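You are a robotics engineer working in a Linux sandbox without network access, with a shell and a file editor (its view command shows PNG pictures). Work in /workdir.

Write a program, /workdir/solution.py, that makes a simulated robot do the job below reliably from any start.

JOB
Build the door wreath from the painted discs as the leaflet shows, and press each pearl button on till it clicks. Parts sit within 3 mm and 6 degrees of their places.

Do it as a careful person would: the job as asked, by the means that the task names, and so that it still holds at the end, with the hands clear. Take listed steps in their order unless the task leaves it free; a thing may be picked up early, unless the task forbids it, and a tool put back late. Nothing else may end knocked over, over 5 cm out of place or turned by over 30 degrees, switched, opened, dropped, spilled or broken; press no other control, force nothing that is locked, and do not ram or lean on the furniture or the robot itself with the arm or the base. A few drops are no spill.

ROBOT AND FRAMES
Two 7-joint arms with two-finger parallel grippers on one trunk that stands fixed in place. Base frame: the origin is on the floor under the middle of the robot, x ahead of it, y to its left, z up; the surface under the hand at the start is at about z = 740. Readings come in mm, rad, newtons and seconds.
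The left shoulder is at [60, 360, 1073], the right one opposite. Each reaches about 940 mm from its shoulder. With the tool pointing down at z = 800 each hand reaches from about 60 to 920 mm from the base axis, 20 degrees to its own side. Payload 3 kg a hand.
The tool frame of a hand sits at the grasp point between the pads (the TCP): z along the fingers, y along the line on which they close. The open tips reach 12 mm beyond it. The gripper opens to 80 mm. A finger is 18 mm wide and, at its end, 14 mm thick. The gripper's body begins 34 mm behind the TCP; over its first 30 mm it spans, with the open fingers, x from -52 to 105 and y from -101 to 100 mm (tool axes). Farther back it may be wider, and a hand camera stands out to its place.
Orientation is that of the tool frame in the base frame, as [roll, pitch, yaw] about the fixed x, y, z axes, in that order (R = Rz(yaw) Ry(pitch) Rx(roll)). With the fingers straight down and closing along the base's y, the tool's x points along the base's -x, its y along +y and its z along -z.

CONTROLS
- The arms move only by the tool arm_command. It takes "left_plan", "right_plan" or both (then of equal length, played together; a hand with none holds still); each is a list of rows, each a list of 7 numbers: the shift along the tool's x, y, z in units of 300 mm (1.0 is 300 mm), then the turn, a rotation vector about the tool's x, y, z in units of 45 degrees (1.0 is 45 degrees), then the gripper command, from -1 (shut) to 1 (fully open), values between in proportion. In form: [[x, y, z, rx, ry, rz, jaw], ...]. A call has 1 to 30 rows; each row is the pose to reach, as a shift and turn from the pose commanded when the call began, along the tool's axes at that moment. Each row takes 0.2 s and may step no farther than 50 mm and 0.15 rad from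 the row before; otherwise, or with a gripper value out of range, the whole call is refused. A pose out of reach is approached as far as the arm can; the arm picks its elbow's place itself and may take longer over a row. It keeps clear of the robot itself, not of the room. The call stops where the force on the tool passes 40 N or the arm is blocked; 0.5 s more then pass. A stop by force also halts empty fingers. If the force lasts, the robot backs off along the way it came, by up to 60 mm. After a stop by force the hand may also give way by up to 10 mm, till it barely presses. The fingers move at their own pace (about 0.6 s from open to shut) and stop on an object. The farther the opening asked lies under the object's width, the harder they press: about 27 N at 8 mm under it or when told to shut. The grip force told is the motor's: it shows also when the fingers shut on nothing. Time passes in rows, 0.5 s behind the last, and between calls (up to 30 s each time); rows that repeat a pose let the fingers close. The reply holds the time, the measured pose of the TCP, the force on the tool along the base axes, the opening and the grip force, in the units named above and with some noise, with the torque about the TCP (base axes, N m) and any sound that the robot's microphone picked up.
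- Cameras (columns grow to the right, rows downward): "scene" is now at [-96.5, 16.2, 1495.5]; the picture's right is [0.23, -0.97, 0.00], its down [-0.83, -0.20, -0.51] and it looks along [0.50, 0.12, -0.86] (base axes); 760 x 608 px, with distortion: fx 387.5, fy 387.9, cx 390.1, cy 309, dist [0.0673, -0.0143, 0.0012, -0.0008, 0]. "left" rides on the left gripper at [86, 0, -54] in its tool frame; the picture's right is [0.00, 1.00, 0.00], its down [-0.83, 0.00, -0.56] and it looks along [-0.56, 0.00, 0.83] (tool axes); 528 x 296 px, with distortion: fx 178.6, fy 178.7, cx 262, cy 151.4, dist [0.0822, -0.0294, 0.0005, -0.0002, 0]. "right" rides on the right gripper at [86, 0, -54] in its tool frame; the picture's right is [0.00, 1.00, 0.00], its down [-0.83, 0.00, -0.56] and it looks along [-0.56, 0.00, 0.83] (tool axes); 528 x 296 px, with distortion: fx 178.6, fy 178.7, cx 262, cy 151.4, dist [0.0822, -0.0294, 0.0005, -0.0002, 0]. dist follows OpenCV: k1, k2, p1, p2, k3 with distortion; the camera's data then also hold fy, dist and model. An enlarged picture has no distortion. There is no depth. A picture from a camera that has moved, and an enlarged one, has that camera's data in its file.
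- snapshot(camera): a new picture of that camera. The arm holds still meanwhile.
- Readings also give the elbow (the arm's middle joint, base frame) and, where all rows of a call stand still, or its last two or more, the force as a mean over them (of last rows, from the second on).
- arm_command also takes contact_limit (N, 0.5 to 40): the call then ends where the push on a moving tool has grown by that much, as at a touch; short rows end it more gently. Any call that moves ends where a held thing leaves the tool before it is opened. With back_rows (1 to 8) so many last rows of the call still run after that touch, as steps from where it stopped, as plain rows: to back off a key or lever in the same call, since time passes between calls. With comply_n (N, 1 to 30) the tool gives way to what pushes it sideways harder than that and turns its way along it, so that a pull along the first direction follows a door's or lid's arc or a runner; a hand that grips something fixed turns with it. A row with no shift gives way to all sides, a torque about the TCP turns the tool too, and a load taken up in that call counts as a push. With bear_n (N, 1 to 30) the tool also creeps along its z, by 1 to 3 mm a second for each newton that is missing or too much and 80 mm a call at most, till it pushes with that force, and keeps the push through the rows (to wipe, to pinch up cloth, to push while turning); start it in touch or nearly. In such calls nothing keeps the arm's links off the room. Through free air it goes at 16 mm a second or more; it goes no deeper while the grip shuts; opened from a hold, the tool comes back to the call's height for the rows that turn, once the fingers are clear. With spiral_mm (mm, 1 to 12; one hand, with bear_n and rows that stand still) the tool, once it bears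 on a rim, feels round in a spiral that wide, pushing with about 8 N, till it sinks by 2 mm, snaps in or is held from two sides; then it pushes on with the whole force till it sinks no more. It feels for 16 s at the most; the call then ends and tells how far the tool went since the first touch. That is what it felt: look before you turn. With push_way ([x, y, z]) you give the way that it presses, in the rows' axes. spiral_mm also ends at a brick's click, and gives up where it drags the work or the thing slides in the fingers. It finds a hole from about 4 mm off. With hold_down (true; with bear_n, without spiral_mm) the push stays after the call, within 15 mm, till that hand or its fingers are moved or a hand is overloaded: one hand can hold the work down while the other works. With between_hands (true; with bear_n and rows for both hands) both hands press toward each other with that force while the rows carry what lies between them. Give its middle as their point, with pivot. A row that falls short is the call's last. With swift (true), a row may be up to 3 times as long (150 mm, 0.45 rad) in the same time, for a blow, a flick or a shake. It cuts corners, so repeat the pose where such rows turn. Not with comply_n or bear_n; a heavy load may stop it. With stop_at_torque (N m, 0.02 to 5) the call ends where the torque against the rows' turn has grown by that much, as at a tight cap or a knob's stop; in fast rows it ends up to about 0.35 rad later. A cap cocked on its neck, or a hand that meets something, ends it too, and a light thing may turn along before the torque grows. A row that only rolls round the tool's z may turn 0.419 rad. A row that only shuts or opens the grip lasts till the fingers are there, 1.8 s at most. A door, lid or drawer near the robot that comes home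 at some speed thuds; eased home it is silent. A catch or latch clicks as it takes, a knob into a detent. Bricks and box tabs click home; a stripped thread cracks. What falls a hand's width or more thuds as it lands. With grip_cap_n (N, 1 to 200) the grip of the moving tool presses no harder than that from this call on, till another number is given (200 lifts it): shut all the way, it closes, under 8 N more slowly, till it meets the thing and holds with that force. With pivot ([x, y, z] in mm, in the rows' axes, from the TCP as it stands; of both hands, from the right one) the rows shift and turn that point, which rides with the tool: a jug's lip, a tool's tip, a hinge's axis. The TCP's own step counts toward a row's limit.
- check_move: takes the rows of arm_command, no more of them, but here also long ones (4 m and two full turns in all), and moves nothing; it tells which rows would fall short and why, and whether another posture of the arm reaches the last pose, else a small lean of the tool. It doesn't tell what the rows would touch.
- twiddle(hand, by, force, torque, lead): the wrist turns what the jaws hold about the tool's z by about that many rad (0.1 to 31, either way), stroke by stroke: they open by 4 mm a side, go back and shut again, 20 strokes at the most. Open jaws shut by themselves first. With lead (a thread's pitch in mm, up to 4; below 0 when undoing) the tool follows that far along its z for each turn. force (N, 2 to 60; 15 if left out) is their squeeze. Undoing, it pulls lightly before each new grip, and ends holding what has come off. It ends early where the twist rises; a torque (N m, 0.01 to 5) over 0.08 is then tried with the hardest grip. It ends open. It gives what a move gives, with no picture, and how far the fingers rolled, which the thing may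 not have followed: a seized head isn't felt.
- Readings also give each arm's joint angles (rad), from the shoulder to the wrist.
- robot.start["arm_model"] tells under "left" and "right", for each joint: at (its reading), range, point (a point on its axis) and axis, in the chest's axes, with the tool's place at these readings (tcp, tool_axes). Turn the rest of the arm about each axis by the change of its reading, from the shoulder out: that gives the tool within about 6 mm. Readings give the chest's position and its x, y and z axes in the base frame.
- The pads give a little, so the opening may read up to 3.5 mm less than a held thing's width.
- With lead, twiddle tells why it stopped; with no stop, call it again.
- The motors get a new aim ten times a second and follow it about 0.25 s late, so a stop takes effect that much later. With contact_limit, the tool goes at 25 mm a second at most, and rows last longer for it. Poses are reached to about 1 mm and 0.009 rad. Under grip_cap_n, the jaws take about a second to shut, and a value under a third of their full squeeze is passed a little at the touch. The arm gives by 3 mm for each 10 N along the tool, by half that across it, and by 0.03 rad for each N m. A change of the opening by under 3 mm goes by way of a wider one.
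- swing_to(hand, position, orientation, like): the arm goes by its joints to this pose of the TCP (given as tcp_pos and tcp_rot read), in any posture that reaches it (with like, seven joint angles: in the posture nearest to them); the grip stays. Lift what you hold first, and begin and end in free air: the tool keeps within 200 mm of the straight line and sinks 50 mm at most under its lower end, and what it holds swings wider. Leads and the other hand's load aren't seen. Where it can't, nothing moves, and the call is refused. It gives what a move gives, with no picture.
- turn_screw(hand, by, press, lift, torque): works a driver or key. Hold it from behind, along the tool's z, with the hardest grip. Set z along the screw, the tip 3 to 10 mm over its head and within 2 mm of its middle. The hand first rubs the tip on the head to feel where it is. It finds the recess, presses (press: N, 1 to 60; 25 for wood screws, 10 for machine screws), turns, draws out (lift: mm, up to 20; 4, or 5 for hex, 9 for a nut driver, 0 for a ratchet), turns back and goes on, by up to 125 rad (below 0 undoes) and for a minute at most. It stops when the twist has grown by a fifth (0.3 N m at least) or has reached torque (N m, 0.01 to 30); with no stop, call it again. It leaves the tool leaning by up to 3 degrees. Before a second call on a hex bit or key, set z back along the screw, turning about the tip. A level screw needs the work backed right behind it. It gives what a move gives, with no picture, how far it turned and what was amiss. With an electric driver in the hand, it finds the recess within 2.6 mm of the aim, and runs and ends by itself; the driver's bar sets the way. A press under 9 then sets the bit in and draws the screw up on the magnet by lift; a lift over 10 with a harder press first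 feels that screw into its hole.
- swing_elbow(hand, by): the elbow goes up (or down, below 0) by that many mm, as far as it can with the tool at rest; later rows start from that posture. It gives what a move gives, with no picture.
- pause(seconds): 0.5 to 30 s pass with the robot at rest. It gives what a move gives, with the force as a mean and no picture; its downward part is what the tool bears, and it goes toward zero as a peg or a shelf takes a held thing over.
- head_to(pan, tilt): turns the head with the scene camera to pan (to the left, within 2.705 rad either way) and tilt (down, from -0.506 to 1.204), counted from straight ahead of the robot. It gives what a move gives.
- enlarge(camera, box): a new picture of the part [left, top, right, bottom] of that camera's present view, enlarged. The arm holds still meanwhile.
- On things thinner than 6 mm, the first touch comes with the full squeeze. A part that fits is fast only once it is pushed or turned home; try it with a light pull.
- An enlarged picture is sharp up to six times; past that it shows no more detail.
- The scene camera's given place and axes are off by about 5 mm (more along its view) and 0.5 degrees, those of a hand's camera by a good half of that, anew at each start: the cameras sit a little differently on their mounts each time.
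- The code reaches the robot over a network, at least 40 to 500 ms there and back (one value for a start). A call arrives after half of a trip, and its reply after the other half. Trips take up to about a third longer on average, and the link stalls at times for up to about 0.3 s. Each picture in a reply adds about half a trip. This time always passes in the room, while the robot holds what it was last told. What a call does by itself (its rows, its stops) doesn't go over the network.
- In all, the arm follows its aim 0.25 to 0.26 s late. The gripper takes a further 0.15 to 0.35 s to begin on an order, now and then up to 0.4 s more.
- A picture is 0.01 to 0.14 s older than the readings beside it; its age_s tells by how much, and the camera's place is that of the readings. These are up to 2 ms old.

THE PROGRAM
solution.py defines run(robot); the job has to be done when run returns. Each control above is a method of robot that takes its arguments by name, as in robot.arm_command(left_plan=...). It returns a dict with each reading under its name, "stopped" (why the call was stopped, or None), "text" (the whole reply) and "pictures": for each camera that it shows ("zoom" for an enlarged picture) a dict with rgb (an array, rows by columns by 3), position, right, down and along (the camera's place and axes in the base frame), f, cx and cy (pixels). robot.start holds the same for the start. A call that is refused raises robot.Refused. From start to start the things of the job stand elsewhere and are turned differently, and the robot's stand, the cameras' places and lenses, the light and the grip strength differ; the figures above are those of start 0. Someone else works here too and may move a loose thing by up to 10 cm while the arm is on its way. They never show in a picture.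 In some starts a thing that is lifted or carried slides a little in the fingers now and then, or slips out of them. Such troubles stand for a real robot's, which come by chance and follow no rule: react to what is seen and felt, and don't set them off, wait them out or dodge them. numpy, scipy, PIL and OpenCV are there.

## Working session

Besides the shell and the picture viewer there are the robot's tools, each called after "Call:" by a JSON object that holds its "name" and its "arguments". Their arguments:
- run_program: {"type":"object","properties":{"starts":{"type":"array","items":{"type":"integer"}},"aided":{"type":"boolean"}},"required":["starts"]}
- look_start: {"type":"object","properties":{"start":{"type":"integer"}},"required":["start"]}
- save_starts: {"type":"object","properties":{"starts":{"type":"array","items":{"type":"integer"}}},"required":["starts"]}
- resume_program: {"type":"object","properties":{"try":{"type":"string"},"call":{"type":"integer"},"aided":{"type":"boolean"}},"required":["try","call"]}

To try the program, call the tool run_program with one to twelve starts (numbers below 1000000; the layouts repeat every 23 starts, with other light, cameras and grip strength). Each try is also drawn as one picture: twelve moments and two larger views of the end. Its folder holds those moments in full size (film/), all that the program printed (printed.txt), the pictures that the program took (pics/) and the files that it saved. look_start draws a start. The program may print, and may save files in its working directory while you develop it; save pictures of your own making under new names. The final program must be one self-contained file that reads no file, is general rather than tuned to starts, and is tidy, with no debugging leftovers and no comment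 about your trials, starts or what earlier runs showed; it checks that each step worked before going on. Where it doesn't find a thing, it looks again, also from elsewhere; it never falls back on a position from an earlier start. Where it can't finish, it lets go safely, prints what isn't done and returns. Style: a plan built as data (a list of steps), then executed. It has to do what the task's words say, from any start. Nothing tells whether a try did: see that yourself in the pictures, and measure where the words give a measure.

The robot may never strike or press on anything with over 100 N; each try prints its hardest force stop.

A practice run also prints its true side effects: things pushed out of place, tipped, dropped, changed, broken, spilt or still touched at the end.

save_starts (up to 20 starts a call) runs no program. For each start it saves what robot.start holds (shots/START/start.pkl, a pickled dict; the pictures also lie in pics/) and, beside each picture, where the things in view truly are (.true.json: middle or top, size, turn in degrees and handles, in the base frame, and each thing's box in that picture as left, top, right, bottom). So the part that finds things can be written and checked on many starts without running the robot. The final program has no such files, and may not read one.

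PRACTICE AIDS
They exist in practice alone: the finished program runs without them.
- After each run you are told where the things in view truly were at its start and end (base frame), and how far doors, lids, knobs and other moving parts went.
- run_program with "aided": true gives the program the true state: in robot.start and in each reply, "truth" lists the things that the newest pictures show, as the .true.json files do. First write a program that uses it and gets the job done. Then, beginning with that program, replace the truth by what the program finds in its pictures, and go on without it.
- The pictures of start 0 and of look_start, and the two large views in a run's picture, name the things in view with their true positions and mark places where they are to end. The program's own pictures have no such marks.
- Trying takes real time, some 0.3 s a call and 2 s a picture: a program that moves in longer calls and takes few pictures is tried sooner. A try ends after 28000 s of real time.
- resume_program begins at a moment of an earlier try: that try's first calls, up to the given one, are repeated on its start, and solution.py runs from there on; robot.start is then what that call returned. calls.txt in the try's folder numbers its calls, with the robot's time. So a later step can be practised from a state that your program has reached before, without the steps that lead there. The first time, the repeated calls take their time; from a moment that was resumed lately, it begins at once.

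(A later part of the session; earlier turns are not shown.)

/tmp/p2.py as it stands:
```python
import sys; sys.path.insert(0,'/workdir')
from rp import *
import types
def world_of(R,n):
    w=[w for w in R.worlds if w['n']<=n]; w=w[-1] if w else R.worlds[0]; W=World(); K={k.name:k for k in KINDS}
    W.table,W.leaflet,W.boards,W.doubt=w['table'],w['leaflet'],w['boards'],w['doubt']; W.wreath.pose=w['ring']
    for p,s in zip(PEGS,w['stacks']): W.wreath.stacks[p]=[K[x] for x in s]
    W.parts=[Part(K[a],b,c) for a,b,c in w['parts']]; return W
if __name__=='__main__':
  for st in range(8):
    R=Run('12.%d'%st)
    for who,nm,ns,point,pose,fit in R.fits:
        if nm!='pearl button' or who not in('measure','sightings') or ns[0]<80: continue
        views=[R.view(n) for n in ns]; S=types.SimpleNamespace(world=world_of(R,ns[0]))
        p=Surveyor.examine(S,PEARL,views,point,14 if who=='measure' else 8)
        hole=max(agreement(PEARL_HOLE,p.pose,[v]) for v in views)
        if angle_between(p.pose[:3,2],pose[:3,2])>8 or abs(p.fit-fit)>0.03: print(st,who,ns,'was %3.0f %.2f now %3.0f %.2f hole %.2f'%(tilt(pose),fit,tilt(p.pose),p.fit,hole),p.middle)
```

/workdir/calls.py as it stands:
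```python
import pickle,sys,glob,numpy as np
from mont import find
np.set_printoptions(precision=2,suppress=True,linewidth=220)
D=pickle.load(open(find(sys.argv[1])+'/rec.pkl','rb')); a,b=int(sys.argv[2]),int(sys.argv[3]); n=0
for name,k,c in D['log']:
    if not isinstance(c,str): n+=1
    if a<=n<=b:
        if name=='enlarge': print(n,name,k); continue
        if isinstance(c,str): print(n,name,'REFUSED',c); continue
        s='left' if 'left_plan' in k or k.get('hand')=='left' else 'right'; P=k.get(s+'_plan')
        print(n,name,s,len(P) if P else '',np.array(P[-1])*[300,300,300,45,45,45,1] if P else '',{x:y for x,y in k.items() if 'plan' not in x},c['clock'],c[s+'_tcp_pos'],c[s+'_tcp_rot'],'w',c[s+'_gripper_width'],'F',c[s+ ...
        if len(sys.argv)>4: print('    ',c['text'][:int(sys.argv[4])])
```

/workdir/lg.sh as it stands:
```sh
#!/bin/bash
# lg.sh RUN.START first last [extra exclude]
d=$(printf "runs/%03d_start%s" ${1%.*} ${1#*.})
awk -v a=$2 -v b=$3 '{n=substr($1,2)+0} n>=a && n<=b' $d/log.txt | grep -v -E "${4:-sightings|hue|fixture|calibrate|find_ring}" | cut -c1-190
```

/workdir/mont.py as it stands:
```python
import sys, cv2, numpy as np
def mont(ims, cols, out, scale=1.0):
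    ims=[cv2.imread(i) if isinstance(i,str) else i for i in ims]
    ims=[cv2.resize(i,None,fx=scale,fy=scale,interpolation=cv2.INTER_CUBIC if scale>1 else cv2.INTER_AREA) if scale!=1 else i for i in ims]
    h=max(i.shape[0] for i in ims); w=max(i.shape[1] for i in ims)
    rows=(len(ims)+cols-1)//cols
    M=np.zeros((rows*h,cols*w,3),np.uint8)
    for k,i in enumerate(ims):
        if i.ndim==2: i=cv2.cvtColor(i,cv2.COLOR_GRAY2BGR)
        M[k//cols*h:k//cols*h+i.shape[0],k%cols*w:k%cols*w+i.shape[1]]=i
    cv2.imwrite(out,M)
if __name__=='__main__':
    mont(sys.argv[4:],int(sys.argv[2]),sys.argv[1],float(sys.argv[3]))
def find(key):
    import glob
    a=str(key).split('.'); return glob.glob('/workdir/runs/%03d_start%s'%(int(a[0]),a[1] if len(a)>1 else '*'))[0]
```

Call:
{"name": "run_program", "arguments": {"starts": [12,13,14,15,16,17,18,19,20,21,22]}}

```text
start 12: the program did not end by itself; ended at 245 s after 181 calls; force stops 0; side effects: wr spacer2 is still touched; picture: runs/015_start12/film.png
truly, at the start (base frame, mm): wreath ring middle [523.0, 291.0, 772.0], turned -90.0 degrees; short spacer middle [402.0, 800.0, 746.0], turned 102.0 degrees; violet flower disc middle [403.0, 670.0, 756.0], turned -90.0 degrees; tall spacer middle [563.0, -129.0, 763.0], turned 55.0 degrees; yellow flower disc middle [425.0, -202.0, 752.0], turned 140.0 degrees; short spacer middle [482.0, 794.0, 746.0], turned 67.0 degrees; pink flower disc middle [506.0, 540.0, 756.0], turned 10.0 degrees; tall spacer middle [312.0, 128.0, 754.0], turned 52.0 degrees; blue flower disc middle [506.0, 40.0, 756.0], turned 60.0 degrees; short spacer middle [495.0, 704.0, 755.0], turned -115.0 degrees; red flower disc middle [609.0, 670.0, 756.0], turned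 110.0 degrees; tall spacer middle [711.0, -1.0, 754.0], turned 176.0 degrees; white flower disc middle [737.0, -133.0, 747.0], turned 126.0 degrees; wooden bow middle [659.0, 551.0, 758.0], turned -177.0 degrees; wooden butterfly middle [627.0, 40.0, 758.0], turned -90.0 degrees; pearl button middle [347.0, 451.0, 748.0], turned 149.0 degrees
truly, at the end (base frame, mm): wreath ring middle [524.0, 290.0, 772.0], turned -90.0 degrees; violet flower disc middle [403.0, 670.0, 756.0], turned -90.0 degrees; tall spacer middle [563.0, -129.0, 763.0], turned 55.0 degrees; yellow flower disc middle [425.0, -202.0, 752.0], turned 140.0 degrees; short spacer middle [609.0, 343.0, 812.0], turned -46.0 degrees; pink flower disc middle [506.0, 540.0, 756.0], turned 10.0 degrees; tall spacer middle [312.0, 128.0, 754.0], turned 52.0 degrees; blue flower disc middle [506.0, 40.0, 756.0], turned 60.0 degrees; short spacer middle [439.0, 344.0, 760.0], turned -96.0 degrees; red flower disc middle [609.0, 670.0, 756.0], turned 110.0 degrees; tall spacer middle [711.0, -1.0, 754.0], turned 176.0 degrees; white flower disc middle [737.0, -133.0, 747.0], turned 126.0 degrees; wooden bow middle [659.0, 551.0, 758.0], turned -177.0 degrees; wooden butterfly middle [627.0, 40.0, 758.0], turned -90.0 degrees; pearl button middle [347.0, 451.0, 748.0], turned 149.0 degrees; pearl button middle [365.0, 47.0, 757.0], turned -64.0 degrees

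start 13: the program ran to its end; ended at 1142 s after 550 calls; force stops 0; side effects: none; picture: runs/015_start13/film.png
truly, at the start (base frame, mm): wreath ring middle [613.0, 288.0, 772.0], turned -88.0 degrees; short spacer middle [590.0, 720.0, 755.0], turned 67.0 degrees; violet flower disc middle [503.0, 670.0, 756.0], turned -90.0 degrees; tall spacer middle [591.0, -209.0, 754.0], turned -54.0 degrees; yellow flower disc middle [463.0, -146.0, 756.0], turned 33.0 degrees; short spacer middle [454.0, 806.0, 746.0], turned -76.0 degrees; pink flower disc middle [606.0, 540.0, 756.0], turned 10.0 degrees; tall spacer middle [655.0, -250.0, 754.0], turned 8.0 degrees; blue flower disc middle [606.0, 40.0, 756.0], turned 60.0 degrees; short spacer middle [499.0, 551.0, 755.0], turned -44.0 degrees; red flower disc middle [747.0, 777.0, 752.0], turned -136.0 degrees; tall spacer middle [606.0, -49.0, 763.0], turned -90.0 degrees; white flower disc middle [709.0, -90.0, 756.0], turned 160.0 degrees; wooden bow middle [716.0, 540.0, 758.0], turned -90.0 degrees; wooden butterfly middle [727.0, 40.0, 758.0], turned -90.0 degrees; pearl button middle [466.0, 455.0, 748.0], turned -48.0 degrees
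truly, at the end (base frame, mm): wreath ring middle [609.0, 288.0, 772.0], turned -89.0 degrees; short spacer middle [692.0, 343.0, 760.0], turned 49.0 degrees; violet flower disc middle [611.0, 194.0, 773.0], turned 167.0 degrees; tall spacer middle [607.0, 390.0, 768.0], turned 58.0 degrees; yellow flower disc middle [694.0, 245.0, 789.0], turned -9.0 degrees; pink flower disc middle [693.0, 343.0, 773.0], turned -49.0 degrees; tall spacer middle [694.0, 245.0, 768.0], turned 126.0 degrees; blue flower disc middle [607.0, 390.0, 789.0], turned 31.0 degrees; short spacer middle [523.0, 339.0, 760.0], turned -89.0 degrees; red flower disc middle [523.0, 339.0, 773.0], turned -151.0 degrees; tall spacer middle [525.0, 241.0, 768.0], turned -22.0 degrees; white flower disc middle [525.0, 242.0, 789.0], turned -166.0 degrees; wooden bow middle [463.0, 290.0, 799.0], turned -89.0 degrees; wooden butterfly middle [683.0, 174.0, 799.0], turned -89.0 degrees; pearl button middle [693.0, 342.0, 789.0], turned -60.0 degrees; pearl button middle [525.0, 242.0, 805.0], turned 170.0 degrees
END calls 550 pics 204 robot 1142s real 1766s cpu 193s done 20

start 14: the program ran to its end; ended at 1821 s after 733 calls; force stops 0; side effects: none; picture: runs/015_start14/film.png
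truly, at the start (base frame, mm): wreath ring middle [595.0, 154.0, 772.0], turned -88.0 degrees; short spacer middle [520.0, 645.0, 746.0], turned 104.0 degrees; violet flower disc middle [503.0, 520.0, 756.0], turned -90.0 degrees; tall spacer middle [803.0, -114.0, 754.0], turned 68.0 degrees; yellow flower disc middle [503.0, -240.0, 756.0], turned -40.0 degrees; short spacer middle [504.0, 375.0, 755.0], turned -92.0 degrees; pink flower disc middle [606.0, 390.0, 756.0], turned 10.0 degrees; tall spacer middle [606.0, -243.0, 763.0], turned -90.0 degrees; blue flower disc middle [606.0, -110.0, 756.0], turned 60.0 degrees; short spacer middle [684.0, 659.0, 746.0], turned -112.0 degrees; red flower disc middle [709.0, 520.0, 756.0], turned 110.0 degrees; tall spacer middle [545.0, -351.0, 754.0], turned -179.0 degrees; white flower disc middle [767.0, -310.0, 755.0], turned 37.0 degrees; wooden bow middle [716.0, 390.0, 758.0], turned -90.0 degrees; wooden butterfly middle [740.0, -86.0, 758.0], turned 87.0 degrees; pearl button middle [414.0, 420.0, 748.0], turned 123.0 degrees
truly, at the end (base frame, mm): wreath ring middle [592.0, 154.0, 772.0], turned -89.0 degrees; short spacer middle [675.0, 210.0, 760.0], turned 119.0 degrees; violet flower disc middle [594.0, 61.0, 773.0], turned -103.0 degrees; tall spacer middle [508.0, 108.0, 768.0], turned 31.0 degrees; yellow flower disc middle [678.0, 112.0, 789.0], turned -27.0 degrees; short spacer middle [506.0, 206.0, 760.0], turned -124.0 degrees; pink flower disc middle [675.0, 210.0, 773.0], turned -35.0 degrees; tall spacer middle [590.0, 256.0, 768.0], turned 25.0 degrees; blue flower disc middle [589.0, 257.0, 789.0], turned 61.0 degrees; short spacer middle [594.0, 60.0, 760.0], turned -152.0 degrees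; red flower disc middle [506.0, 206.0, 773.0], turned 18.0 degrees; tall spacer middle [678.0, 112.0, 768.0], turned -141.0 degrees; white flower disc middle [509.0, 108.0, 789.0], turned 53.0 degrees; wooden bow middle [445.0, 156.0, 799.0], turned -89.0 degrees; wooden butterfly middle [667.0, 41.0, 799.0], turned -88.0 degrees; pearl button middle [508.0, 108.0, 805.0], turned 51.0 degrees
[227 463s] >>> MISSED ['butterfly'] []
[697 1727s] >>> picture 7, bow at 180 degrees from the hanger: the bow sits badly in the fingers
END calls 733 pics 328 robot 1821s real 2232s cpu 296s done 20

start 15: the program ran to its end; ended at 1137 s after 554 calls; force stops 0; side effects: none; picture: runs/015_start15/film.png
truly, at the start (base frame, mm): wreath ring middle [612.0, 283.0, 772.0], turned -84.0 degrees; short spacer middle [626.0, 777.0, 746.0], turned 109.0 degrees; violet flower disc middle [503.0, 670.0, 756.0], turned -90.0 degrees; tall spacer middle [752.0, -219.0, 754.0], turned -21.0 degrees; yellow flower disc middle [526.0, -210.0, 752.0], turned 12.0 degrees; short spacer middle [414.0, 532.0, 746.0], turned 66.0 degrees; pink flower disc middle [606.0, 540.0, 756.0], turned 10.0 degrees; tall spacer middle [476.0, -54.0, 763.0], turned -28.0 degrees; blue flower disc middle [606.0, 40.0, 756.0], turned 60.0 degrees; short spacer middle [484.0, 814.0, 746.0], turned 29.0 degrees; red flower disc middle [776.0, 733.0, 756.0], turned 122.0 degrees; tall spacer middle [415.0, -6.0, 754.0], turned 54.0 degrees; white flower disc middle [784.0, -99.0, 755.0], turned -25.0 degrees; wooden bow middle [728.0, 512.0, 758.0], turned -74.0 degrees; wooden butterfly middle [727.0, 40.0, 758.0], turned -90.0 degrees; pearl button middle [473.0, 548.0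, 757.0], turned -29.0 degrees
truly, at the end (base frame, mm): wreath ring middle [614.0, 286.0, 772.0], turned -86.0 degrees; short spacer middle [694.0, 345.0, 760.0], turned 42.0 degrees; violet flower disc middle [620.0, 192.0, 773.0], turned 141.0 degrees; tall spacer middle [701.0, 248.0, 768.0], turned -2.0 degrees; yellow flower disc middle [702.0, 248.0, 789.0], turned 46.0 degrees; pink flower disc middle [694.0, 345.0, 773.0], turned 34.0 degrees; tall spacer middle [606.0, 388.0, 768.0], turned 16.0 degrees; blue flower disc middle [605.0, 388.0, 789.0], turned 106.0 degrees; short spacer middle [621.0, 193.0, 760.0], turned -8.0 degrees; red flower disc middle [525.0, 332.0, 773.0], turned -11.0 degrees; white flower disc middle [532.0, 235.0, 789.0], turned -50.0 degrees; wooden bow middle [467.0, 279.0, 799.0], turned -86.0 degrees; wooden butterfly middle [694.0, 177.0, 799.0], turned -86.0 degrees; pearl button middle [532.0, 235.0, 805.0], turned -84.0 degrees; pearl button middle [694.0, 346.0, 789.0], turned 66.0 degrees; pearl button middle [621.0, 193.0, 789.0], turned -176.0 degrees
[348 692s] >>> picture 5, yellow disc at -30 degrees from the hanger: the yellow disc is not where it was seen
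END calls 554 pics 205 robot 1136s real 1733s cpu 185s done 20

start 16: the program ran to its end; ended at 1413 s after 646 calls; force stops 0; side effects: none; picture: runs/015_start16/film.png
truly, at the start (base frame, mm): wreath ring middle [551.0, 234.0, 772.0], turned -91.0 degrees; short spacer middle [454.0, 484.0, 755.0], turned -3.0 degrees; violet flower disc middle [453.0, 620.0, 756.0], turned -90.0 degrees; tall spacer middle [515.0, -264.0, 754.0], turned -173.0 degrees; yellow flower disc middle [404.0, -195.0, 756.0], turned 121.0 degrees; short spacer middle [474.0, 740.0, 746.0], turned -47.0 degrees; pink flower disc middle [556.0, 490.0, 756.0], turned 10.0 degrees; tall spacer middle [696.0, 80.0, 750.0], turned -174.0 degrees; blue flower disc middle [554.0, 1.0, 756.0], turned 59.0 degrees; short spacer middle [521.0, 731.0, 746.0], turned 127.0 degrees; red flower disc middle [659.0, 620.0, 756.0], turned 110.0 degrees; tall spacer middle [399.0, 66.0, 763.0], turned -10.0 degrees; white flower disc middle [719.0, -215.0, 754.0], turned -61.0 degrees; wooden bow middle [666.0, 490.0, 758.0], turned -90.0 degrees; wooden butterfly middle [674.0, -2.0, 758.0], turned -91.0 degrees; pearl button middle [369.0, 408.0, 748.0], turned -93.0 degrees
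truly, at the end (base frame, mm): wreath ring middle [551.0, 236.0, 772.0], turned -92.0 degrees; short spacer middle [468.0, 292.0, 760.0], turned -75.0 degrees; violet flower disc middle [549.0, 142.0, 773.0], turned -123.0 degrees; tall spacer middle [555.0, 338.0, 768.0], turned -12.0 degrees; yellow flower disc middle [635.0, 188.0, 789.0], turned -120.0 degrees; pink flower disc middle [638.0, 286.0, 773.0], turned 24.0 degrees; tall spacer middle [634.0, 189.0, 768.0], turned 85.0 degrees; blue flower disc middle [555.0, 338.0, 789.0], turned 103.0 degrees; red flower disc middle [468.0, 292.0, 773.0], turned 119.0 degrees; tall spacer middle [465.0, 194.0, 768.0], turned 1.0 degrees; white flower disc middle [465.0, 193.0, 789.0], turned 64.0 degrees; wooden bow middle [406.0, 244.0, 799.0], turned -92.0 degrees; wooden butterfly middle [619.0, 119.0, 799.0], turned -92.0 degrees; pearl button middle [548.0, 142.0, 789.0], turned -81.0 degrees; pearl button middle [554.0, 338.0, 805.0], turned -34.0 degrees; pearl button middle [638.0, 287.0, 789.0], turned 147.0 degrees
[399 853s] >>> picture 5, yellow disc at -30 degrees from the hanger: the left hand was stopped
END calls 646 pics 235 robot 1413s real 1970s cpu 242s done 20

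start 17: the program ran to its end; ended at 1212 s after 544 calls; force stops 0; side effects: none; picture: runs/015_start17/film.png
truly, at the start (base frame, mm): wreath ring middle [561.0, 97.0, 772.0], turned -85.0 degrees; short spacer middle [611.0, 480.0, 755.0], turned 7.0 degrees; violet flower disc middle [453.0, 470.0, 756.0], turned -90.0 degrees; tall spacer middle [632.0, -414.0, 754.0], turned 8.0 degrees; yellow flower disc middle [453.0, -290.0, 756.0], turned -40.0 degrees; short spacer middle [396.0, 610.0, 746.0], turned -92.0 degrees; pink flower disc middle [556.0, 340.0, 756.0], turned 10.0 degrees; tall spacer middle [579.0, -448.0, 754.0], turned -180.0 degrees; blue flower disc middle [556.0, -160.0, 756.0], turned 60.0 degrees; short spacer middle [364.0, 365.0, 746.0], turned -163.0 degrees; red flower disc middle [758.0, 564.0, 752.0], turned -115.0 degrees; tall spacer middle [584.0, -321.0, 763.0], turned 176.0 degrees; white flower disc middle [835.0, -250.0, 747.0], turned -129.0 degrees; wooden bow middle [666.0, 340.0, 758.0], turned -90.0 degrees; wooden butterfly middle [677.0, -160.0, 758.0], turned -90.0 degrees; pearl button middle [372.0, 165.0, 748.0], turned 79.0 degrees
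truly, at the end (base frame, mm): wreath ring middle [562.0, 98.0, 772.0], turned -84.0 degrees; short spacer middle [642.0, 160.0, 760.0], turned 22.0 degrees; violet flower disc middle [571.0, 5.0, 773.0], turned -50.0 degrees; tall spacer middle [552.0, 200.0, 768.0], turned -19.0 degrees; yellow flower disc middle [651.0, 62.0, 789.0], turned 13.0 degrees; pink flower disc middle [641.0, 159.0, 773.0], turned 16.0 degrees; tall spacer middle [651.0, 62.0, 768.0], turned 144.0 degrees; blue flower disc middle [553.0, 200.0, 789.0], turned 36.0 degrees; red flower disc middle [472.0, 143.0, 773.0], turned 145.0 degrees; tall spacer middle [482.0, 46.0, 768.0], turned 165.0 degrees; white flower disc middle [482.0, 46.0, 789.0], turned -80.0 degrees; wooden bow middle [416.0, 89.0, 799.0], turned -84.0 degrees; wooden butterfly middle [645.0, -9.0, 799.0], turned -85.0 degrees; pearl button middle [571.0, 5.0, 789.0], turned 103.0 degrees; pearl button middle [482.0, 46.0, 805.0], turned -164.0 degrees; pearl button middle [472.0, 143.0, 789.0], turned 50.0 degrees
END calls 544 pics 207 robot 1212s real 1747s cpu 180s done 20

start 18: the program ran to its end; ended at 1187 s after 581 calls; force stops 0; side effects: none; picture: runs/015_start18/film.png
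truly, at the start (base frame, mm): wreath ring middle [511.0, 264.0, 772.0], turned -86.0 degrees; short spacer middle [331.0, 491.0, 751.0], turned -110.0 degrees; violet flower disc middle [403.0, 620.0, 756.0], turned -90.0 degrees; tall spacer middle [488.0, -268.0, 754.0], turned 99.0 degrees; yellow flower disc middle [361.0, -199.0, 756.0], turned 37.0 degrees; short spacer middle [342.0, 436.0, 755.0], turned -172.0 degrees; pink flower disc middle [506.0, 490.0, 756.0], turned 10.0 degrees; tall spacer middle [323.0, -82.0, 750.0], turned 91.0 degrees; blue flower disc middle [506.0, -10.0, 756.0], turned 60.0 degrees; short spacer middle [419.0, 785.0, 746.0], turned -163.0 degrees; red flower disc middle [551.0, 744.0, 752.0], turned 10.0 degrees; tall spacer middle [746.0, -107.0, 754.0], turned -113.0 degrees; white flower disc middle [609.0, -140.0, 756.0], turned 160.0 degrees; wooden bow middle [687.0, 549.0, 755.0], turned 145.0 degrees; wooden butterfly middle [627.0, -10.0, 758.0], turned -90.0 degrees; pearl button middle [389.0, 459.0, 757.0], turned 151.0 degrees
truly, at the end (base frame, mm): wreath ring middle [511.0, 262.0, 772.0], turned -86.0 degrees; violet flower disc middle [518.0, 169.0, 773.0], turned -69.0 degrees; yellow flower disc middle [599.0, 224.0, 789.0], turned -5.0 degrees; pink flower disc middle [591.0, 321.0, 773.0], turned 19.0 degrees; tall spacer middle [599.0, 224.0, 768.0], turned 126.0 degrees; blue flower disc middle [503.0, 364.0, 789.0], turned 109.0 degrees; red flower disc middle [422.0, 309.0, 773.0], turned -106.0 degrees; tall spacer middle [430.0, 212.0, 768.0], turned -18.0 degrees; white flower disc middle [430.0, 212.0, 789.0], turned -177.0 degrees; wooden bow middle [365.0, 255.0, 799.0], turned -84.0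 degrees; wooden butterfly middle [591.0, 153.0, 799.0], turned -84.0 degrees; pearl button middle [422.0, 309.0, 789.0], turned 139.0 degrees; pearl button middle [518.0, 169.0, 789.0], turned 140.0 degrees; pearl button middle [591.0, 322.0, 789.0], turned 113.0 degrees; pearl button middle [503.0, 364.0, 805.0], turned -77.0 degrees; pearl button middle [599.0, 224.0, 805.0], turned -30.0 degrees
END calls 581 pics 222 robot 1187s real 1747s cpu 201s done 20

start 19: the program ran to its end; ended at 3167 s after 1354 calls; force stops 0; side effects: none; picture: runs/015_start19/film.png
truly, at the start (base frame, mm): wreath ring middle [460.0, 296.0, 772.0], turned -88.0 degrees; short spacer middle [399.0, 839.0, 746.0], turned -178.0 degrees; violet flower disc middle [353.0, 670.0, 756.0], turned -90.0 degrees; tall spacer middle [583.0, 66.0, 763.0], turned 126.0 degrees; yellow flower disc middle [316.0, -159.0, 756.0], turned 34.0 degrees; short spacer middle [271.0, 549.0, 746.0], turned -127.0 degrees; pink flower disc middle [456.0, 540.0, 756.0], turned 10.0 degrees; tall spacer middle [307.0, 72.0, 763.0], turned 89.0 degrees; blue flower disc middle [456.0, 40.0, 756.0], turned 60.0 degrees; short spacer middle [578.0, 465.0, 751.0], turned 16.0 degrees; red flower disc middle [618.0, 735.0, 756.0], turned 137.0 degrees; tall spacer middle [266.0, 174.0, 754.0], turned 84.0 degrees; white flower disc middle [634.0, -171.0, 754.0], turned -79.0 degrees; wooden bow middle [566.0, 540.0, 758.0], turned -90.0 degrees; wooden butterfly middle [619.0, -32.0, 758.0], turned -167.0 degrees; pearl button middle [578.0, 610.0, 757.0], turned -177.0 degrees
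truly, at the end (base frame, mm): wreath ring middle [458.0, 299.0, 772.0], turned -89.0 degrees; violet flower disc middle [461.0, 205.0, 773.0], turned -180.0 degrees; tall spacer middle [455.0, 401.0, 768.0], turned 113.0 degrees; yellow flower disc middle [544.0, 256.0, 789.0], turned 0.0 degrees; pink flower disc middle [542.0, 354.0, 773.0], turned -48.0 degrees; blue flower disc middle [455.0, 401.0, 789.0], turned 47.0 degrees; short spacer middle [542.0, 353.0, 760.0], turned -11.0 degrees; red flower disc middle [372.0, 350.0, 773.0], turned -159.0 degrees; white flower disc middle [374.0, 252.0, 789.0], turned -49.0 degrees; wooden bow middle [566.0, 540.0, 758.0], turned -90.0 degrees; wooden butterfly middle [619.0, -32.0, 758.0], turned -167.0 degrees; pearl button middle [578.0, 610.0, 757.0], turned -177.0 degrees; pearl button middle [264.0, 7.0, 748.0], turned 165.0 degrees; pearl button middle [268.0, 359.0, 748.0], turned 68.0 degrees; pearl button middle [493.0, -223.0, 748.0], turned 158.0 degrees; pearl button middle [260.0, 54.0, 748.0], turned -23.0 degrees
[175 271s] >>> picture 2, short spacer at 30 degrees from the hanger: the left hand found no way
[463 1096s] >>> picture 6, pearl button at 150 degrees from the hanger: it found no way there; nothing moved
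[641 1547s] >>> MISSED ['pearl button'] []
[648 1577s] >>> picture 6, pearl button at 150 degrees from the hanger: it found no way there; nothing moved
[735 1788s] >>> picture 6, pearl button at 150 degrees from the hanger: it found no way there; nothing moved
[791 1920s] >>> picture 6, pearl button at 150 degrees from the hanger: it found no way there; nothing moved
[847 2052s] >>> picture 6, pearl button at 150 degrees from the hanger: it found no way there; nothing moved
[900 2176s] >>> picture 6, pearl button at 150 degrees from the hanger: it found no way there; nothing moved
[956 2300s] >>> picture 6, pearl button at 150 degrees from the hanger: it found no way there; nothing moved
[1012 2418s] >>> picture 6, pearl button at 150 degrees from the hanger: it found no way there; nothing moved
[1067 2557s] >>> picture 6, pearl button at 150 degrees from the hanger: it found no way there; nothing moved
[1122 2694s] >>> picture 6, pearl button at 150 degrees from the hanger: it found no way there; nothing moved
[1176 2826s] >>> picture 6, pearl button at 150 degrees from the hanger: it found no way there; nothing moved
[1224 2926s] >>> picture 6, pearl button at 150 degrees from the hanger: it found no way there; nothing moved
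[1279 3039s] >>> picture 6, pearl button at 150 degrees from the hanger: it found no way there; nothing moved
[1335 3153s] >>> picture 6, pearl button at 150 degrees from the hanger: it found no way there; nothing moved
END calls 1340 pics 936 robot 3167s real 4063s cpu 1189s done 12

start 20: the program ran to its end; ended at 1141 s after 515 calls; force stops 0; side effects: none; picture: runs/015_start20/film.png
truly, at the start (base frame, mm): wreath ring middle [507.0, 180.0, 772.0], turned -89.0 degrees; violet flower disc middle [403.0, 570.0, 756.0], turned -90.0 degrees; tall spacer middle [470.0, -338.0, 754.0], turned 7.0 degrees; yellow flower disc middle [348.0, -311.0, 752.0], turned -116.0 degrees; short spacer middle [352.0, 466.0, 755.0], turned 82.0 degrees; pink flower disc middle [506.0, 440.0, 756.0], turned 10.0 degrees; tall spacer middle [658.0, -123.0, 763.0], turned -11.0 degrees; blue flower disc middle [506.0, -60.0, 756.0], turned 60.0 degrees; short spacer middle [589.0, 683.0, 746.0], turned -36.0 degrees; red flower disc middle [609.0, 570.0, 756.0], turned 110.0 degrees; tall spacer middle [749.0, -81.0, 754.0], turned -93.0 degrees; white flower disc middle [627.0, -261.0, 755.0], turned 144.0 degrees; wooden bow middle [616.0, 440.0, 758.0], turned -90.0 degrees; wooden butterfly middle [627.0, -60.0, 758.0], turned -90.0 degrees; pearl button middle [603.0, 338.0, 748.0], turned -108.0 degrees; pearl button middle [354.0, -161.0, 757.0], turned -74.0 degrees
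truly, at the end (base frame, mm): wreath ring middle [507.0, 181.0, 772.0], turned -89.0 degrees; violet flower disc middle [510.0, 87.0, 773.0], turned 179.0 degrees; tall spacer middle [594.0, 138.0, 768.0], turned -37.0 degrees; yellow flower disc middle [593.0, 139.0, 789.0], turned 21.0 degrees; pink flower disc middle [591.0, 236.0, 773.0], turned 26.0 degrees; tall spacer middle [424.0, 134.0, 768.0], turned 0.0 degrees; blue flower disc middle [505.0, 283.0, 789.0], turned 32.0 degrees; red flower disc middle [421.0, 232.0, 773.0], turned 109.0 degrees; tall spacer middle [505.0, 283.0, 768.0], turned 21.0 degrees; white flower disc middle [424.0, 134.0, 789.0], turned -155.0 degrees; wooden bow middle [362.0, 181.0, 799.0], turned -88.0 degrees; wooden butterfly middle [582.0, 67.0, 799.0], turned -89.0 degrees; pearl button middle [421.0, 232.0, 789.0], turned -93.0 degrees; pearl button middle [424.0, 134.0, 805.0], turned -7.0 degrees; pearl button middle [505.0, 283.0, 805.0], turned -75.0 degrees; pearl button middle [510.0, 87.0, 789.0], turned -54.0 degrees
END calls 515 pics 186 robot 1141s real 1609s cpu 156s done 20

start 21: the program ran to its end; ended at 1445 s after 650 calls; force stops 0; side effects: none; picture: runs/015_start21/film.png
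truly, at the start (base frame, mm): wreath ring middle [445.0, 239.0, 772.0], turned -85.0 degrees; short spacer middle [686.0, 483.0, 746.0], turned 97.0 degrees; tall spacer middle [456.0, -187.0, 763.0], turned -90.0 degrees; yellow flower disc middle [353.0, -140.0, 756.0], turned -40.0 degrees; short spacer middle [450.0, 607.0, 755.0], turned -106.0 degrees; pink flower disc middle [456.0, 490.0, 756.0], turned 10.0 degrees; tall spacer middle [655.0, -51.0, 750.0], turned -97.0 degrees; blue flower disc middle [456.0, -10.0, 756.0], turned 60.0 degrees; short spacer middle [319.0, 444.0, 755.0], turned 102.0 degrees; red flower disc middle [582.0, 690.0, 755.0], turned 19.0 degrees; tall spacer middle [456.0, -99.0, 763.0], turned -90.0 degrees; white flower disc middle [556.0, -209.0, 756.0], turned 163.0 degrees; wooden bow middle [566.0, 490.0, 758.0], turned -90.0 degrees; wooden butterfly middle [577.0, -10.0, 758.0], turned -90.0 degrees; pearl button middle [250.0, 179.0, 748.0], turned -177.0 degrees; pearl button middle [313.0, 528.0, 757.0], turned -6.0 degrees
truly, at the end (base frame, mm): wreath ring middle [441.0, 241.0, 772.0], turned -83.0 degrees; short spacer middle [520.0, 304.0, 760.0], turned 54.0 degrees; violet flower disc middle [452.0, 148.0, 773.0], turned -179.0 degrees; yellow flower disc middle [530.0, 206.0, 789.0], turned -68.0 degrees; pink flower disc middle [519.0, 304.0, 773.0], turned -43.0 degrees; tall spacer middle [531.0, 207.0, 768.0], turned -109.0 degrees; blue flower disc middle [429.0, 343.0, 789.0], turned 38.0 degrees; red flower disc middle [351.0, 284.0, 773.0], turned 12.0 degrees; white flower disc middle [362.0, 187.0, 789.0], turned 137.0 degrees; wooden bow middle [296.0, 229.0, 799.0], turned -83.0 degrees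; wooden butterfly middle [526.0, 135.0, 799.0], turned -83.0 degrees; pearl button middle [452.0, 148.0, 789.0], turned -9.0 degrees; pearl button middle [351.0, 284.0, 789.0], turned -174.0 degrees; pearl button middle [531.0, 207.0, 805.0], turned 8.0 degrees; pearl button middle [362.0, 187.0, 805.0], turned -117.0 degrees; pearl button middle [429.0, 343.0, 805.0], turned 163.0 degrees
END calls 650 pics 255 robot 1445s real 1968s cpu 232s done 20

start 22: the program ran to its end; ended at 1261 s after 617 calls; force stops 1, the hardest at 40 N; side effects: none; picture: runs/015_start22/film.png
truly, at the start (base frame, mm): wreath ring middle [548.0, 140.0, 772.0], turned -90.0 degrees; short spacer middle [454.0, 637.0, 746.0], turned -29.0 degrees; violet flower disc middle [453.0, 520.0, 756.0], turned -90.0 degrees; tall spacer middle [556.0, -287.0, 763.0], turned -90.0 degrees; yellow flower disc middle [453.0, -240.0, 756.0], turned -40.0 degrees; short spacer middle [528.0, 638.0, 746.0], turned -129.0 degrees; pink flower disc middle [556.0, 390.0, 756.0], turned 10.0 degrees; tall spacer middle [370.0, -100.0, 750.0], turned 87.0 degrees; blue flower disc middle [556.0, -110.0, 756.0], turned 60.0 degrees; short spacer middle [556.0, 479.0, 755.0], turned -90.0 degrees; red flower disc middle [761.0, 593.0, 752.0], turned 120.0 degrees; tall spacer middle [541.0, -370.0, 754.0], turned 145.0 degrees; white flower disc middle [707.0, -340.0, 753.0], turned -126.0 degrees; wooden bow middle [707.0, 392.0, 758.0], turned 179.0 degrees; wooden butterfly middle [677.0, -110.0, 758.0], turned -90.0 degrees; pearl button middle [407.0, 293.0, 748.0], turned -84.0 degrees
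truly, at the end (base frame, mm): wreath ring middle [536.0, 133.0, 772.0], turned -95.0 degrees; violet flower disc middle [528.0, 40.0, 773.0], turned 127.0 degrees; yellow flower disc middle [617.0, 82.0, 789.0], turned 16.0 degrees; short spacer middle [624.0, 180.0, 760.0], turned 105.0 degrees; pink flower disc middle [624.0, 179.0, 773.0], turned -42.0 degrees; tall spacer middle [617.0, 81.0, 768.0], turned -86.0 degrees; blue flower disc middle [544.0, 236.0, 789.0], turned 40.0 degrees; short spacer middle [455.0, 193.0, 760.0], turned 178.0 degrees; red flower disc middle [456.0, 193.0, 773.0], turned -5.0 degrees; white flower disc middle [448.0, 96.0, 789.0], turned -87.0 degrees; wooden bow middle [390.0, 149.0, 799.0], turned -94.0 degrees; wooden butterfly middle [598.0, 13.0, 799.0], turned -95.0 degrees; pearl button middle [625.0, 180.0, 789.0], turned -60.0 degrees; pearl button middle [448.0, 95.0, 805.0], turned 33.0 degrees; pearl button middle [528.0, 40.0, 789.0], turned -156.0 degrees; pearl button middle [544.0, 235.0, 805.0], turned -54.0 degrees
[112 143s] >>> picture 2, short spacer at 30 degrees from the hanger: the fingers did not close well on the short spacer
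END calls 617 pics 222 robot 1261s real 1855s cpu 194s done 20
```

```bash
cd /workdir; ls -la runs/015_start12 runs/015_start12/film | head -40; cat runs/015_start12/printed.txt | tail; tail -8 runs/015_start12/calls.txt | cut -c1-300; dmesg 2>/dev/null | tail -3
```

```text
runs/015_start12:
total 1316
drwxr-xr-x  4 agent agent    4096 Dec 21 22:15 .
drwxr-xr-x 49 agent agent    4096 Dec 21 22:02 ..
-rw-r--r--  1 agent agent    3617 Jan  1  1970 calls.txt
drwxr-xr-x  2 agent agent    4096 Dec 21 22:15 film
-rw-r--r--  1 agent agent 1199696 Jan  1  1970 film.png
drwxr-xr-x  2 agent agent   12288 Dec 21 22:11 pics
-rw-r--r--  1 agent agent       0 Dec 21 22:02 printed.txt
-rw-r--r--  1 agent agent  118597 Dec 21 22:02 solution.py

runs/015_start12/film:
total 2392
drwxr-xr-x 2 agent agent   4096 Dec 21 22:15 .
drwxr-xr-x 4 agent agent   4096 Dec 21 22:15 ..
-rw-r--r-- 1 agent agent 215912 Jan  1  1970 00_0s.png
-rw-r--r-- 1 agent agent 205421 Jan  1  1970 01_17s.png
-rw-r--r-- 1 agent agent 189841 Jan  1  1970 02_40s.png
-rw-r--r-- 1 agent agent 207421 Jan  1  1970 03_54s.png
-rw-r--r-- 1 agent agent 205018 Jan  1  1970 04_73s.png
-rw-r--r-- 1 agent agent 205051 Jan  1  1970 05_89s.png
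-rw-r--r-- 1 agent agent 205247 Jan  1  1970 06_107s.png
-rw-r--r-- 1 agent agent 205081 Jan  1  1970 07_128s.png
-rw-r--r-- 1 agent agent 193596 Jan  1  1970 08_154s.png
-rw-r--r-- 1 agent agent 194668 Jan  1  1970 09_177s.png
-rw-r--r-- 1 agent agent 192261 Jan  1  1970 10_209s.png
-rw-r--r-- 1 agent agent 189785 Jan  1  1970 11_245s.png
174 222.6 s arm_command
175 223.8 s arm_command
176 225.1 s arm_command
177 226.9 s arm_command
178 232.2 s arm_command
179 235.2 s enlarge
180 238.5 s enlarge
181 245.4 s arm_command
```

```bash
cd /workdir && ./lg.sh 15.19 440 470 "hue|fixture|calibrate|genexpr|listcomp|sightings"; python3 calls.py 15.19 455 466 | cut -c1-520
```

```text
[441 1039s]    confirm yellow disc moved [-0.1 -0.1  0. ] turn 0.0 fit 0.72
[443 1044s]    touch left 0.0 off [ 0.  -0.9  0. ] limit 6 force [0.2, -0.6, -0.3] (0.0 cpu)
[446 1049s]    pick width 24.2 held [ 0.7  0.  10.8] lean 2 (0.0 cpu)
[448 1054s]    check_peg  moved [0.2 0.9 0. ] turn 0.0 fit 0.78
[449 1054s]    check_grip yellow disc was [ 0.7  0.  10.8] moved [-0.1  0.  -0.5] turned [ 0.  -0.4 -0. ] fit 0.80 w 24.2 
[449 1054s]    check_grip yellow disc was [ 0.7  0.  10.8] moved [-0.2  0.  -0.5] turned [ 0.  -0.4 -0. ] fit 0.80 w 24.2 
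[449 1054s] slide_on left [ 543.8  254.6  799.2 -101.8   -1.3    0.1]
[452 1064s]    touch left 0.0 off [-0.4  0.2  0.5] limit 4 force [-0.7, 0.9, -0.1] (0.0 cpu)
[453 1066s]    touch left 1.7 off [0.1 1.1 1.7] limit 4 force [0.5, 0.6, 0.2] (0.0 cpu)
[456 1070s]    track_wreath  moved [-0.9  0.1  0. ] turn 0.4 fit 0.42
[457 1070s]    seat_gap yellow disc moved [1.1 0.5 0.1] turn 0.1 fit 0.72
[457 1070s] >>> done: picture 5, yellow disc at -30 degrees from the hanger
[457 1070s]    choose pearl button at [266.8 358.2 748. ] tilt 0: right direct True cost 3.8 width 18.0 play 5.5 tool [266.8 358.2 754.   91.1   0.   -0. ] (1.9 cpu)
[462 1092s]    measure pearl button right 1 [267.6 358.5 748. ] tilt 0 fit 0.78 
[462 1092s]    choose pearl button at [267.6 358.5 748. ] tilt 0: right direct True cost 2.0 width 18.0 play 5.5 tool [267.6 358.5 754.  113.6  -0.   -0. ] (1.1 cpu)
[463 1096s] REFUSED swing_to it found no way there; nothing moved
[463 1096s] >>> picture 6, pearl button at 150 degrees from the hanger: it found no way there; nothing moved
[463 1096s] survey 
[470 1111s]    find_ring  [457.8 302.9 740. ] yaw 1.5 fit 0.74
[470 1111s]    find_ring  [467.  307.2 740. ] yaw 61.4 fit 0.33
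[470 1111s]    find_ring  [457.9 302.9 740. ] yaw 121.5 fit 0.71
[470 1111s]    find_ring  [446.1 297.3 740. ] yaw -178.5 fit 0.36
[470 1111s]    find_ring  [457.8 302.9 740. ] yaw -118.5 fit 0.71
[470 1111s]    find_ring  [466.2 310.  740. ] yaw -59.7 fit 0.33
455 arm_command left 7 [ -0.76   0.38 -34.99  -0.    -0.     0.    -0.12] {} 1070.2 [544.7, 255.1, 834.8] [3.136, 0.018, 1.15] w 35.3 F [-0.7, -0.3, -0.3] J [0.279, 0.286, -0.061, 2.412, 0.084, 0.445, -1.848] E [223.1, 318.3, 1352.2] 
456 enlarge {'camera': 'left', 'box': [0, 0, 528, 296]}
457 enlarge {'camera': 'left', 'box': [59, 55, 459, 279]}
458 arm_command left 20 [ 148.94 -202.66 -263.34   -0.84    1.31 -114.1    -0.12] {} 1079.8 [420.8, 480.6, 1093.7] [3.138, -0.002, -3.141] w 35.3 F [-0.6, -0.8, 0.6] J [-0.136, -0.543, -0.166, 2.538, -0.098, 1.145, -0.237] E [-34.5, 361.5, 1385.4] 
459 swing_to left   {'hand': 'left', 'position': [420.125, 480.3, 1093.25], 'orientation': [3.1406946017739523, -0.000500199399317891, -3.141445163949017], 'like': [-0.32215954578425915, -0.5353970243771788, 0.0013081523835698906, 2.5390978981368977, -0.003499471491083943, 1.1404087220836263, -0.31891510873290896]} 1081.5 [420.1, 480.5, 1093.7] [3.14, -0.002, -3.141] w 35.3 F [-0.1, 0.7, 0.2] J [-0.312, -0.539, -0.007, 2.541, -0.007, 1.14, -0.316] E [-24.3, 335.1, 1387.3] 
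460 arm_command right 30 [136.79 720.21 225.53   0.05  -0.24 157.49  -0.12] {} 1088.9 [281.6, 241.4, 871.2] [-3.138, -0.002, 0.392] w 35.2 F [-0.5, -0.5, 0.0] J [0.848, 0.571, 0.4, 1.859, -0.305, 0.768, -2.124] E [190.3, -163.9, 1297.6] 
461 arm_command right 7 [  23.42 -111.81   60.28   -0.06   -0.05  -22.52   -0.12] {} 1092.3 [260.9, 350.9, 809.3] [3.137, 0.002, 0.783] w 35.2 F [0.3, 0.2, -0.7] J [0.716, 1.185, 0.895, 1.274, -0.942, 1.115, -2.222] E [251.9, -107.3, 1146.3] 
462 enlarge {'camera': 'right', 'box': [196, 111, 328, 185]}
463 arm_command right 4 [  4.5    0.06 -25.13   0.03   0.01  18.77  -0.28] {} 1096.4 [263.9, 355.7, 834.0] [-3.14, 0.0, 0.461] w 29.2 F [-0.7, -0.5, 0.9] J [0.735, 1.136, 0.869, 1.26, -0.874, 1.126, -1.93] E [246.1, -106.2, 1157.4] 
463 swing_to REFUSED it found no way there; nothing moved
464 arm_command right 7 [-34.11 120.98 -38.42   0.     0.    21.91  -0.28] {} 1099.5 [288.0, 230.8, 875.4] [3.141, 0.0, 0.077] w 29.2 F [-0.1, 0.3, -0.1] J [0.351, 0.803, 0.967, 1.843, -0.813, 0.951, -1.529] E [282.8, -206.8, 1260.0] 
465 swing_to right   {'hand': 'right', 'position': [287.44364441978024, 231.5932021065113, 873.7383646129842], 'orientation': [3.141366804036937, 7.319712658659938e-06, 0.07670200086938062], 'like': [0.6334089315132576, 0.6681183499204064, 0.6371399838175392, 1.8660988269384364, -0.5201028095965046, 0.852045996739839, -1.698511344231072]} 1101.2 [286.9, 231.1, 873.3] [3.141, 0.0, 0.079] w 29.2 F [0.1, -0.1, 0.4] J [0.599, 0.627, 0.658, 1.873, -0.515, 0.817, -1.693] E [230.2, -183.9, 1292.8] 
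466 swing_to right   {'hand': 'right', 'position': [287.44364441978024, 231.5932021065113, 873.7383646129842], 'orientation': [3.141366804036937, 7.319712658659938e-06, 0.07670200086938062], 'like': [0.9158178630265152, 0.5332366998408129, 0.30727996763507853, 1.889197653876873, -0.22720561919300922, 0.753091993479678, -1.868022688462144]} 1103.0 [288.0, 231.3, 873.4] [3.134, 0.0, 0.078] w 29.2 F [-0.8, -0.1, 0.5] J [0.922, 0.534, 0.3, 1.883, -0.223, 0.763, -1.873] E [182.8, -164.0, 1304.6] 
```

View /workdir/runs/015_start12/film.png

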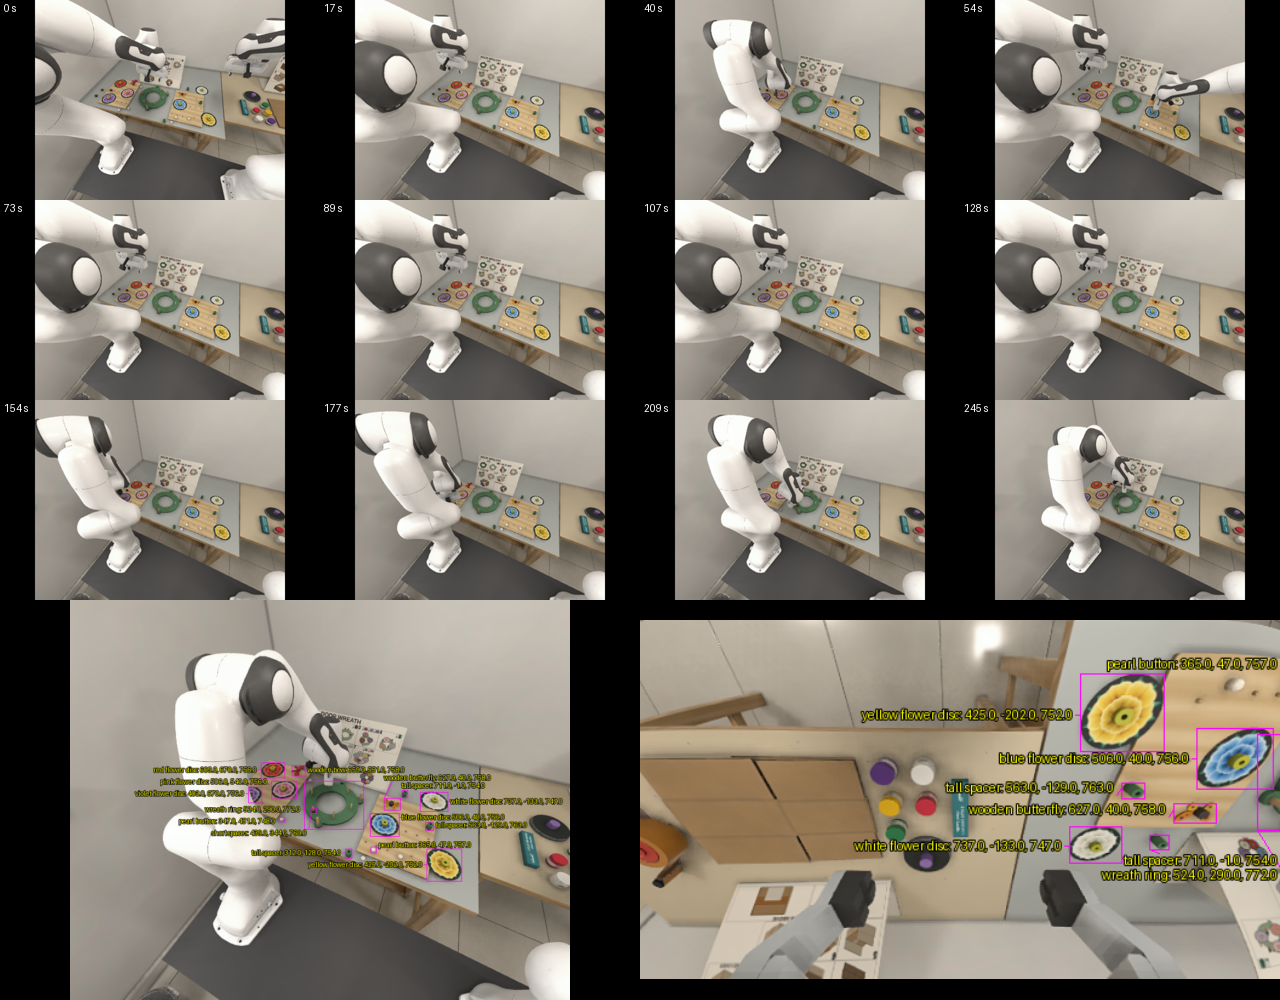

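```bash
cd /workdir && cat rec.py | head -40; cat /tmp/q.py
```

```text
import pickle, sys, numpy as np, cv2
from core import *
from mont import mont
np.set_printoptions(precision=2,suppress=True,linewidth=220)
class Stub: pass
def load(run):
    D=pickle.load(open(f'{run}/rec.pkl','rb')); r=Stub(); r.start=D['start']; D['robot']=r
    D['world']=World(shift((448,194,740)))
    D['hands']={s:Hand(r,s,D['world']) for s in('left','right')}
    for o in D.get('out',[]):
        if o['tag']=='mount': D['hands'][o['side']].mount=o['mount']
    return D
def pic(D,call):
    p=dict(D['log'][call][2]['pictures']['zoom']); p['rgb']=cv2.imdecode(p['rgb'],1); return p
def view(D,o):
    v=View(pic(D,o['call']),D['hands'][o['side']] if o['side'] else None); v.tool,v.opening=o['tool'],o['opening']; return v
def bgr(v): return np.ascontiguousarray(v.rgb[:,:,::-1]).astype(np.uint8)
def draw(v,shape,pose,im=None,col=(255,0,0),text=None):
    im=bgr(v) if im is None else im
    for u in v.project(shape.edges(v,pose)[0]): cv2.circle(im,(int(u[0]*16),int(u[1]*16)),12,col,-1,cv2.LINE_AA,4)
    if text: cv2.putText(im,text,(4,16),0,.55,(0,0,255),2)
    return im
import sys; sys.path.insert(0,'/workdir'); sys.path.insert(0,'/tmp')
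from rp import *
from p2 import world_of
import types,time
for st,n in ((4,109),(7,90),(0,90)):
    R=Run('12.%d'%st); W=world_of(R,n); rob=types.SimpleNamespace(start=R.start); H=[Hand(rob,s,W) for s in ('left','right')]
    P=Planner(W,H)
    for p in W.parts:
        peg={SHORT:RED_PEG,TALL:WHITE_PEG,PEARL:PINK_PEG,BOW:BOW_POST,BUTTERFLY:BUTTERFLY_POST}.get(p.kind,RED_PEG)
        t=time.time(); g=P.choose(p,peg,H); t=time.time()-t
        print(st,p.kind.name,p.middle.round(),round(float(tilt(p.pose))),g and (g.hand.name,round(float(g.cost),1),g.direct,bool(g.cramped),g.slide,g.hand.coordinates(p.pose@inv(g.hold)).round()),'%.1fs'%t, 'slides',len([1 for h in H for x in P.slides(h,p)]) if not p.kind.span else '')
```

```bash
cd /workdir && for s in 13 14 15 16 17 18 19 20 21 22; do echo "== $s"; grep -E "STOPPED|REFUSED|HEARD.*thud|>>> [^d]|put_down (left|right)|SLIDE|recover|push_home|survey missing" runs/015_start$s/log.txt | cut -c1-170 | head -14; done
```

```text
== 13
[111 89s]    survey missing [] (46.9 cpu)
== 14
[227 463s]    survey missing [('butterfly', 1)] (149.9 cpu)
[227 463s] >>> MISSED ['butterfly'] []
[660 1630s]    survey missing [] (27.9 cpu)
[697 1727s] >>> picture 7, bow at 180 degrees from the hanger: the bow sits badly in the fingers
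[698 1732s] put_down left
[711 1750s]    survey missing [] (11.2 cpu)
== 15
[84 78s]    survey missing [] (22.6 cpu)
[264 435s] put_down right
[348 692s] >>> picture 5, yellow disc at -30 degrees from the hanger: the yellow disc is not where it was seen
[368 704s]    survey missing [] (15.3 cpu)
== 16
[85 87s]    survey missing [] (21.8 cpu)
[274 502s] put_down left
[289 549s] put_down left
[361 755s] put_down left
[399 853s] STOPPED stopped in row 6 (left hand): the held thing left the tool; the commanded pose is now the measured one
[399 853s] >>> picture 5, yellow disc at -30 degrees from the hanger: the left hand was stopped
[442 866s]    survey missing [] (40.0 cpu)
[465 1014s]    choose pearl button at [706.9 413.4 748. ] tilt 0: left direct False cost -9.4 width 18.0 play 4 tool [706.9 413.4 762.5 -19.7  -0.   -0. ] SLIDE [ -9.1 -3
[467 1021s]    choose pearl button at [705.9 413.4 748. ] tilt 0: left direct False cost -9.9 width 18.0 play 4 tool [705.9 413.4 762.5 -19.7  -0.   -0. ] SLIDE [ -9.1 -3
== 17
[108 88s]    survey missing [] (47.5 cpu)
== 18
[128 149s]    survey missing [] (58.3 cpu)
[313 584s] put_down left
== 19
[126 178s]    survey missing [] (57.1 cpu)
[171 263s] push_home 3.1159403244940904
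[171 263s] recover left
[175 271s] >>> picture 2, short spacer at 30 degrees from the hanger: the left hand found no way
[230 282s]    survey missing [] (83.4 cpu)
[463 1096s] REFUSED swing_to it found no way there; nothing moved
[463 1096s] >>> picture 6, pearl button at 150 degrees from the hanger: it found no way there; nothing moved
[641 1547s]    survey missing [('pearl button', 1)] (177.8 cpu)
[641 1547s] >>> MISSED ['pearl button'] []
[648 1577s] REFUSED swing_to it found no way there; nothing moved
[648 1577s] >>> picture 6, pearl button at 150 degrees from the hanger: it found no way there; nothing moved
[729 1748s]    survey missing [] (106.0 cpu)
[735 1788s] REFUSED swing_to it found no way there; nothing moved
[735 1788s] >>> picture 6, pearl button at 150 degrees from the hanger: it found no way there; nothing moved
== 20
[89 89s]    survey missing [] (24.9 cpu)
== 21
[165 223s]    survey missing [] (74.7 cpu)
[347 709s] put_down left
[616 1351s] put_down left
== 22
[85 82s]    survey missing [] (21.8 cpu)
[112 143s] STOPPED stopped in row 1 (left hand): the force on the tool passed its limit at 40 N (the readings are from after the stop); the commanded pose is now the meas
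[112 143s] >>> picture 2, short spacer at 30 degrees from the hanger: the fingers did not close well on the short spacer
[145 152s]    survey missing [] (16.4 cpu)
[186 236s] put_down left
[333 630s] put_down left
```

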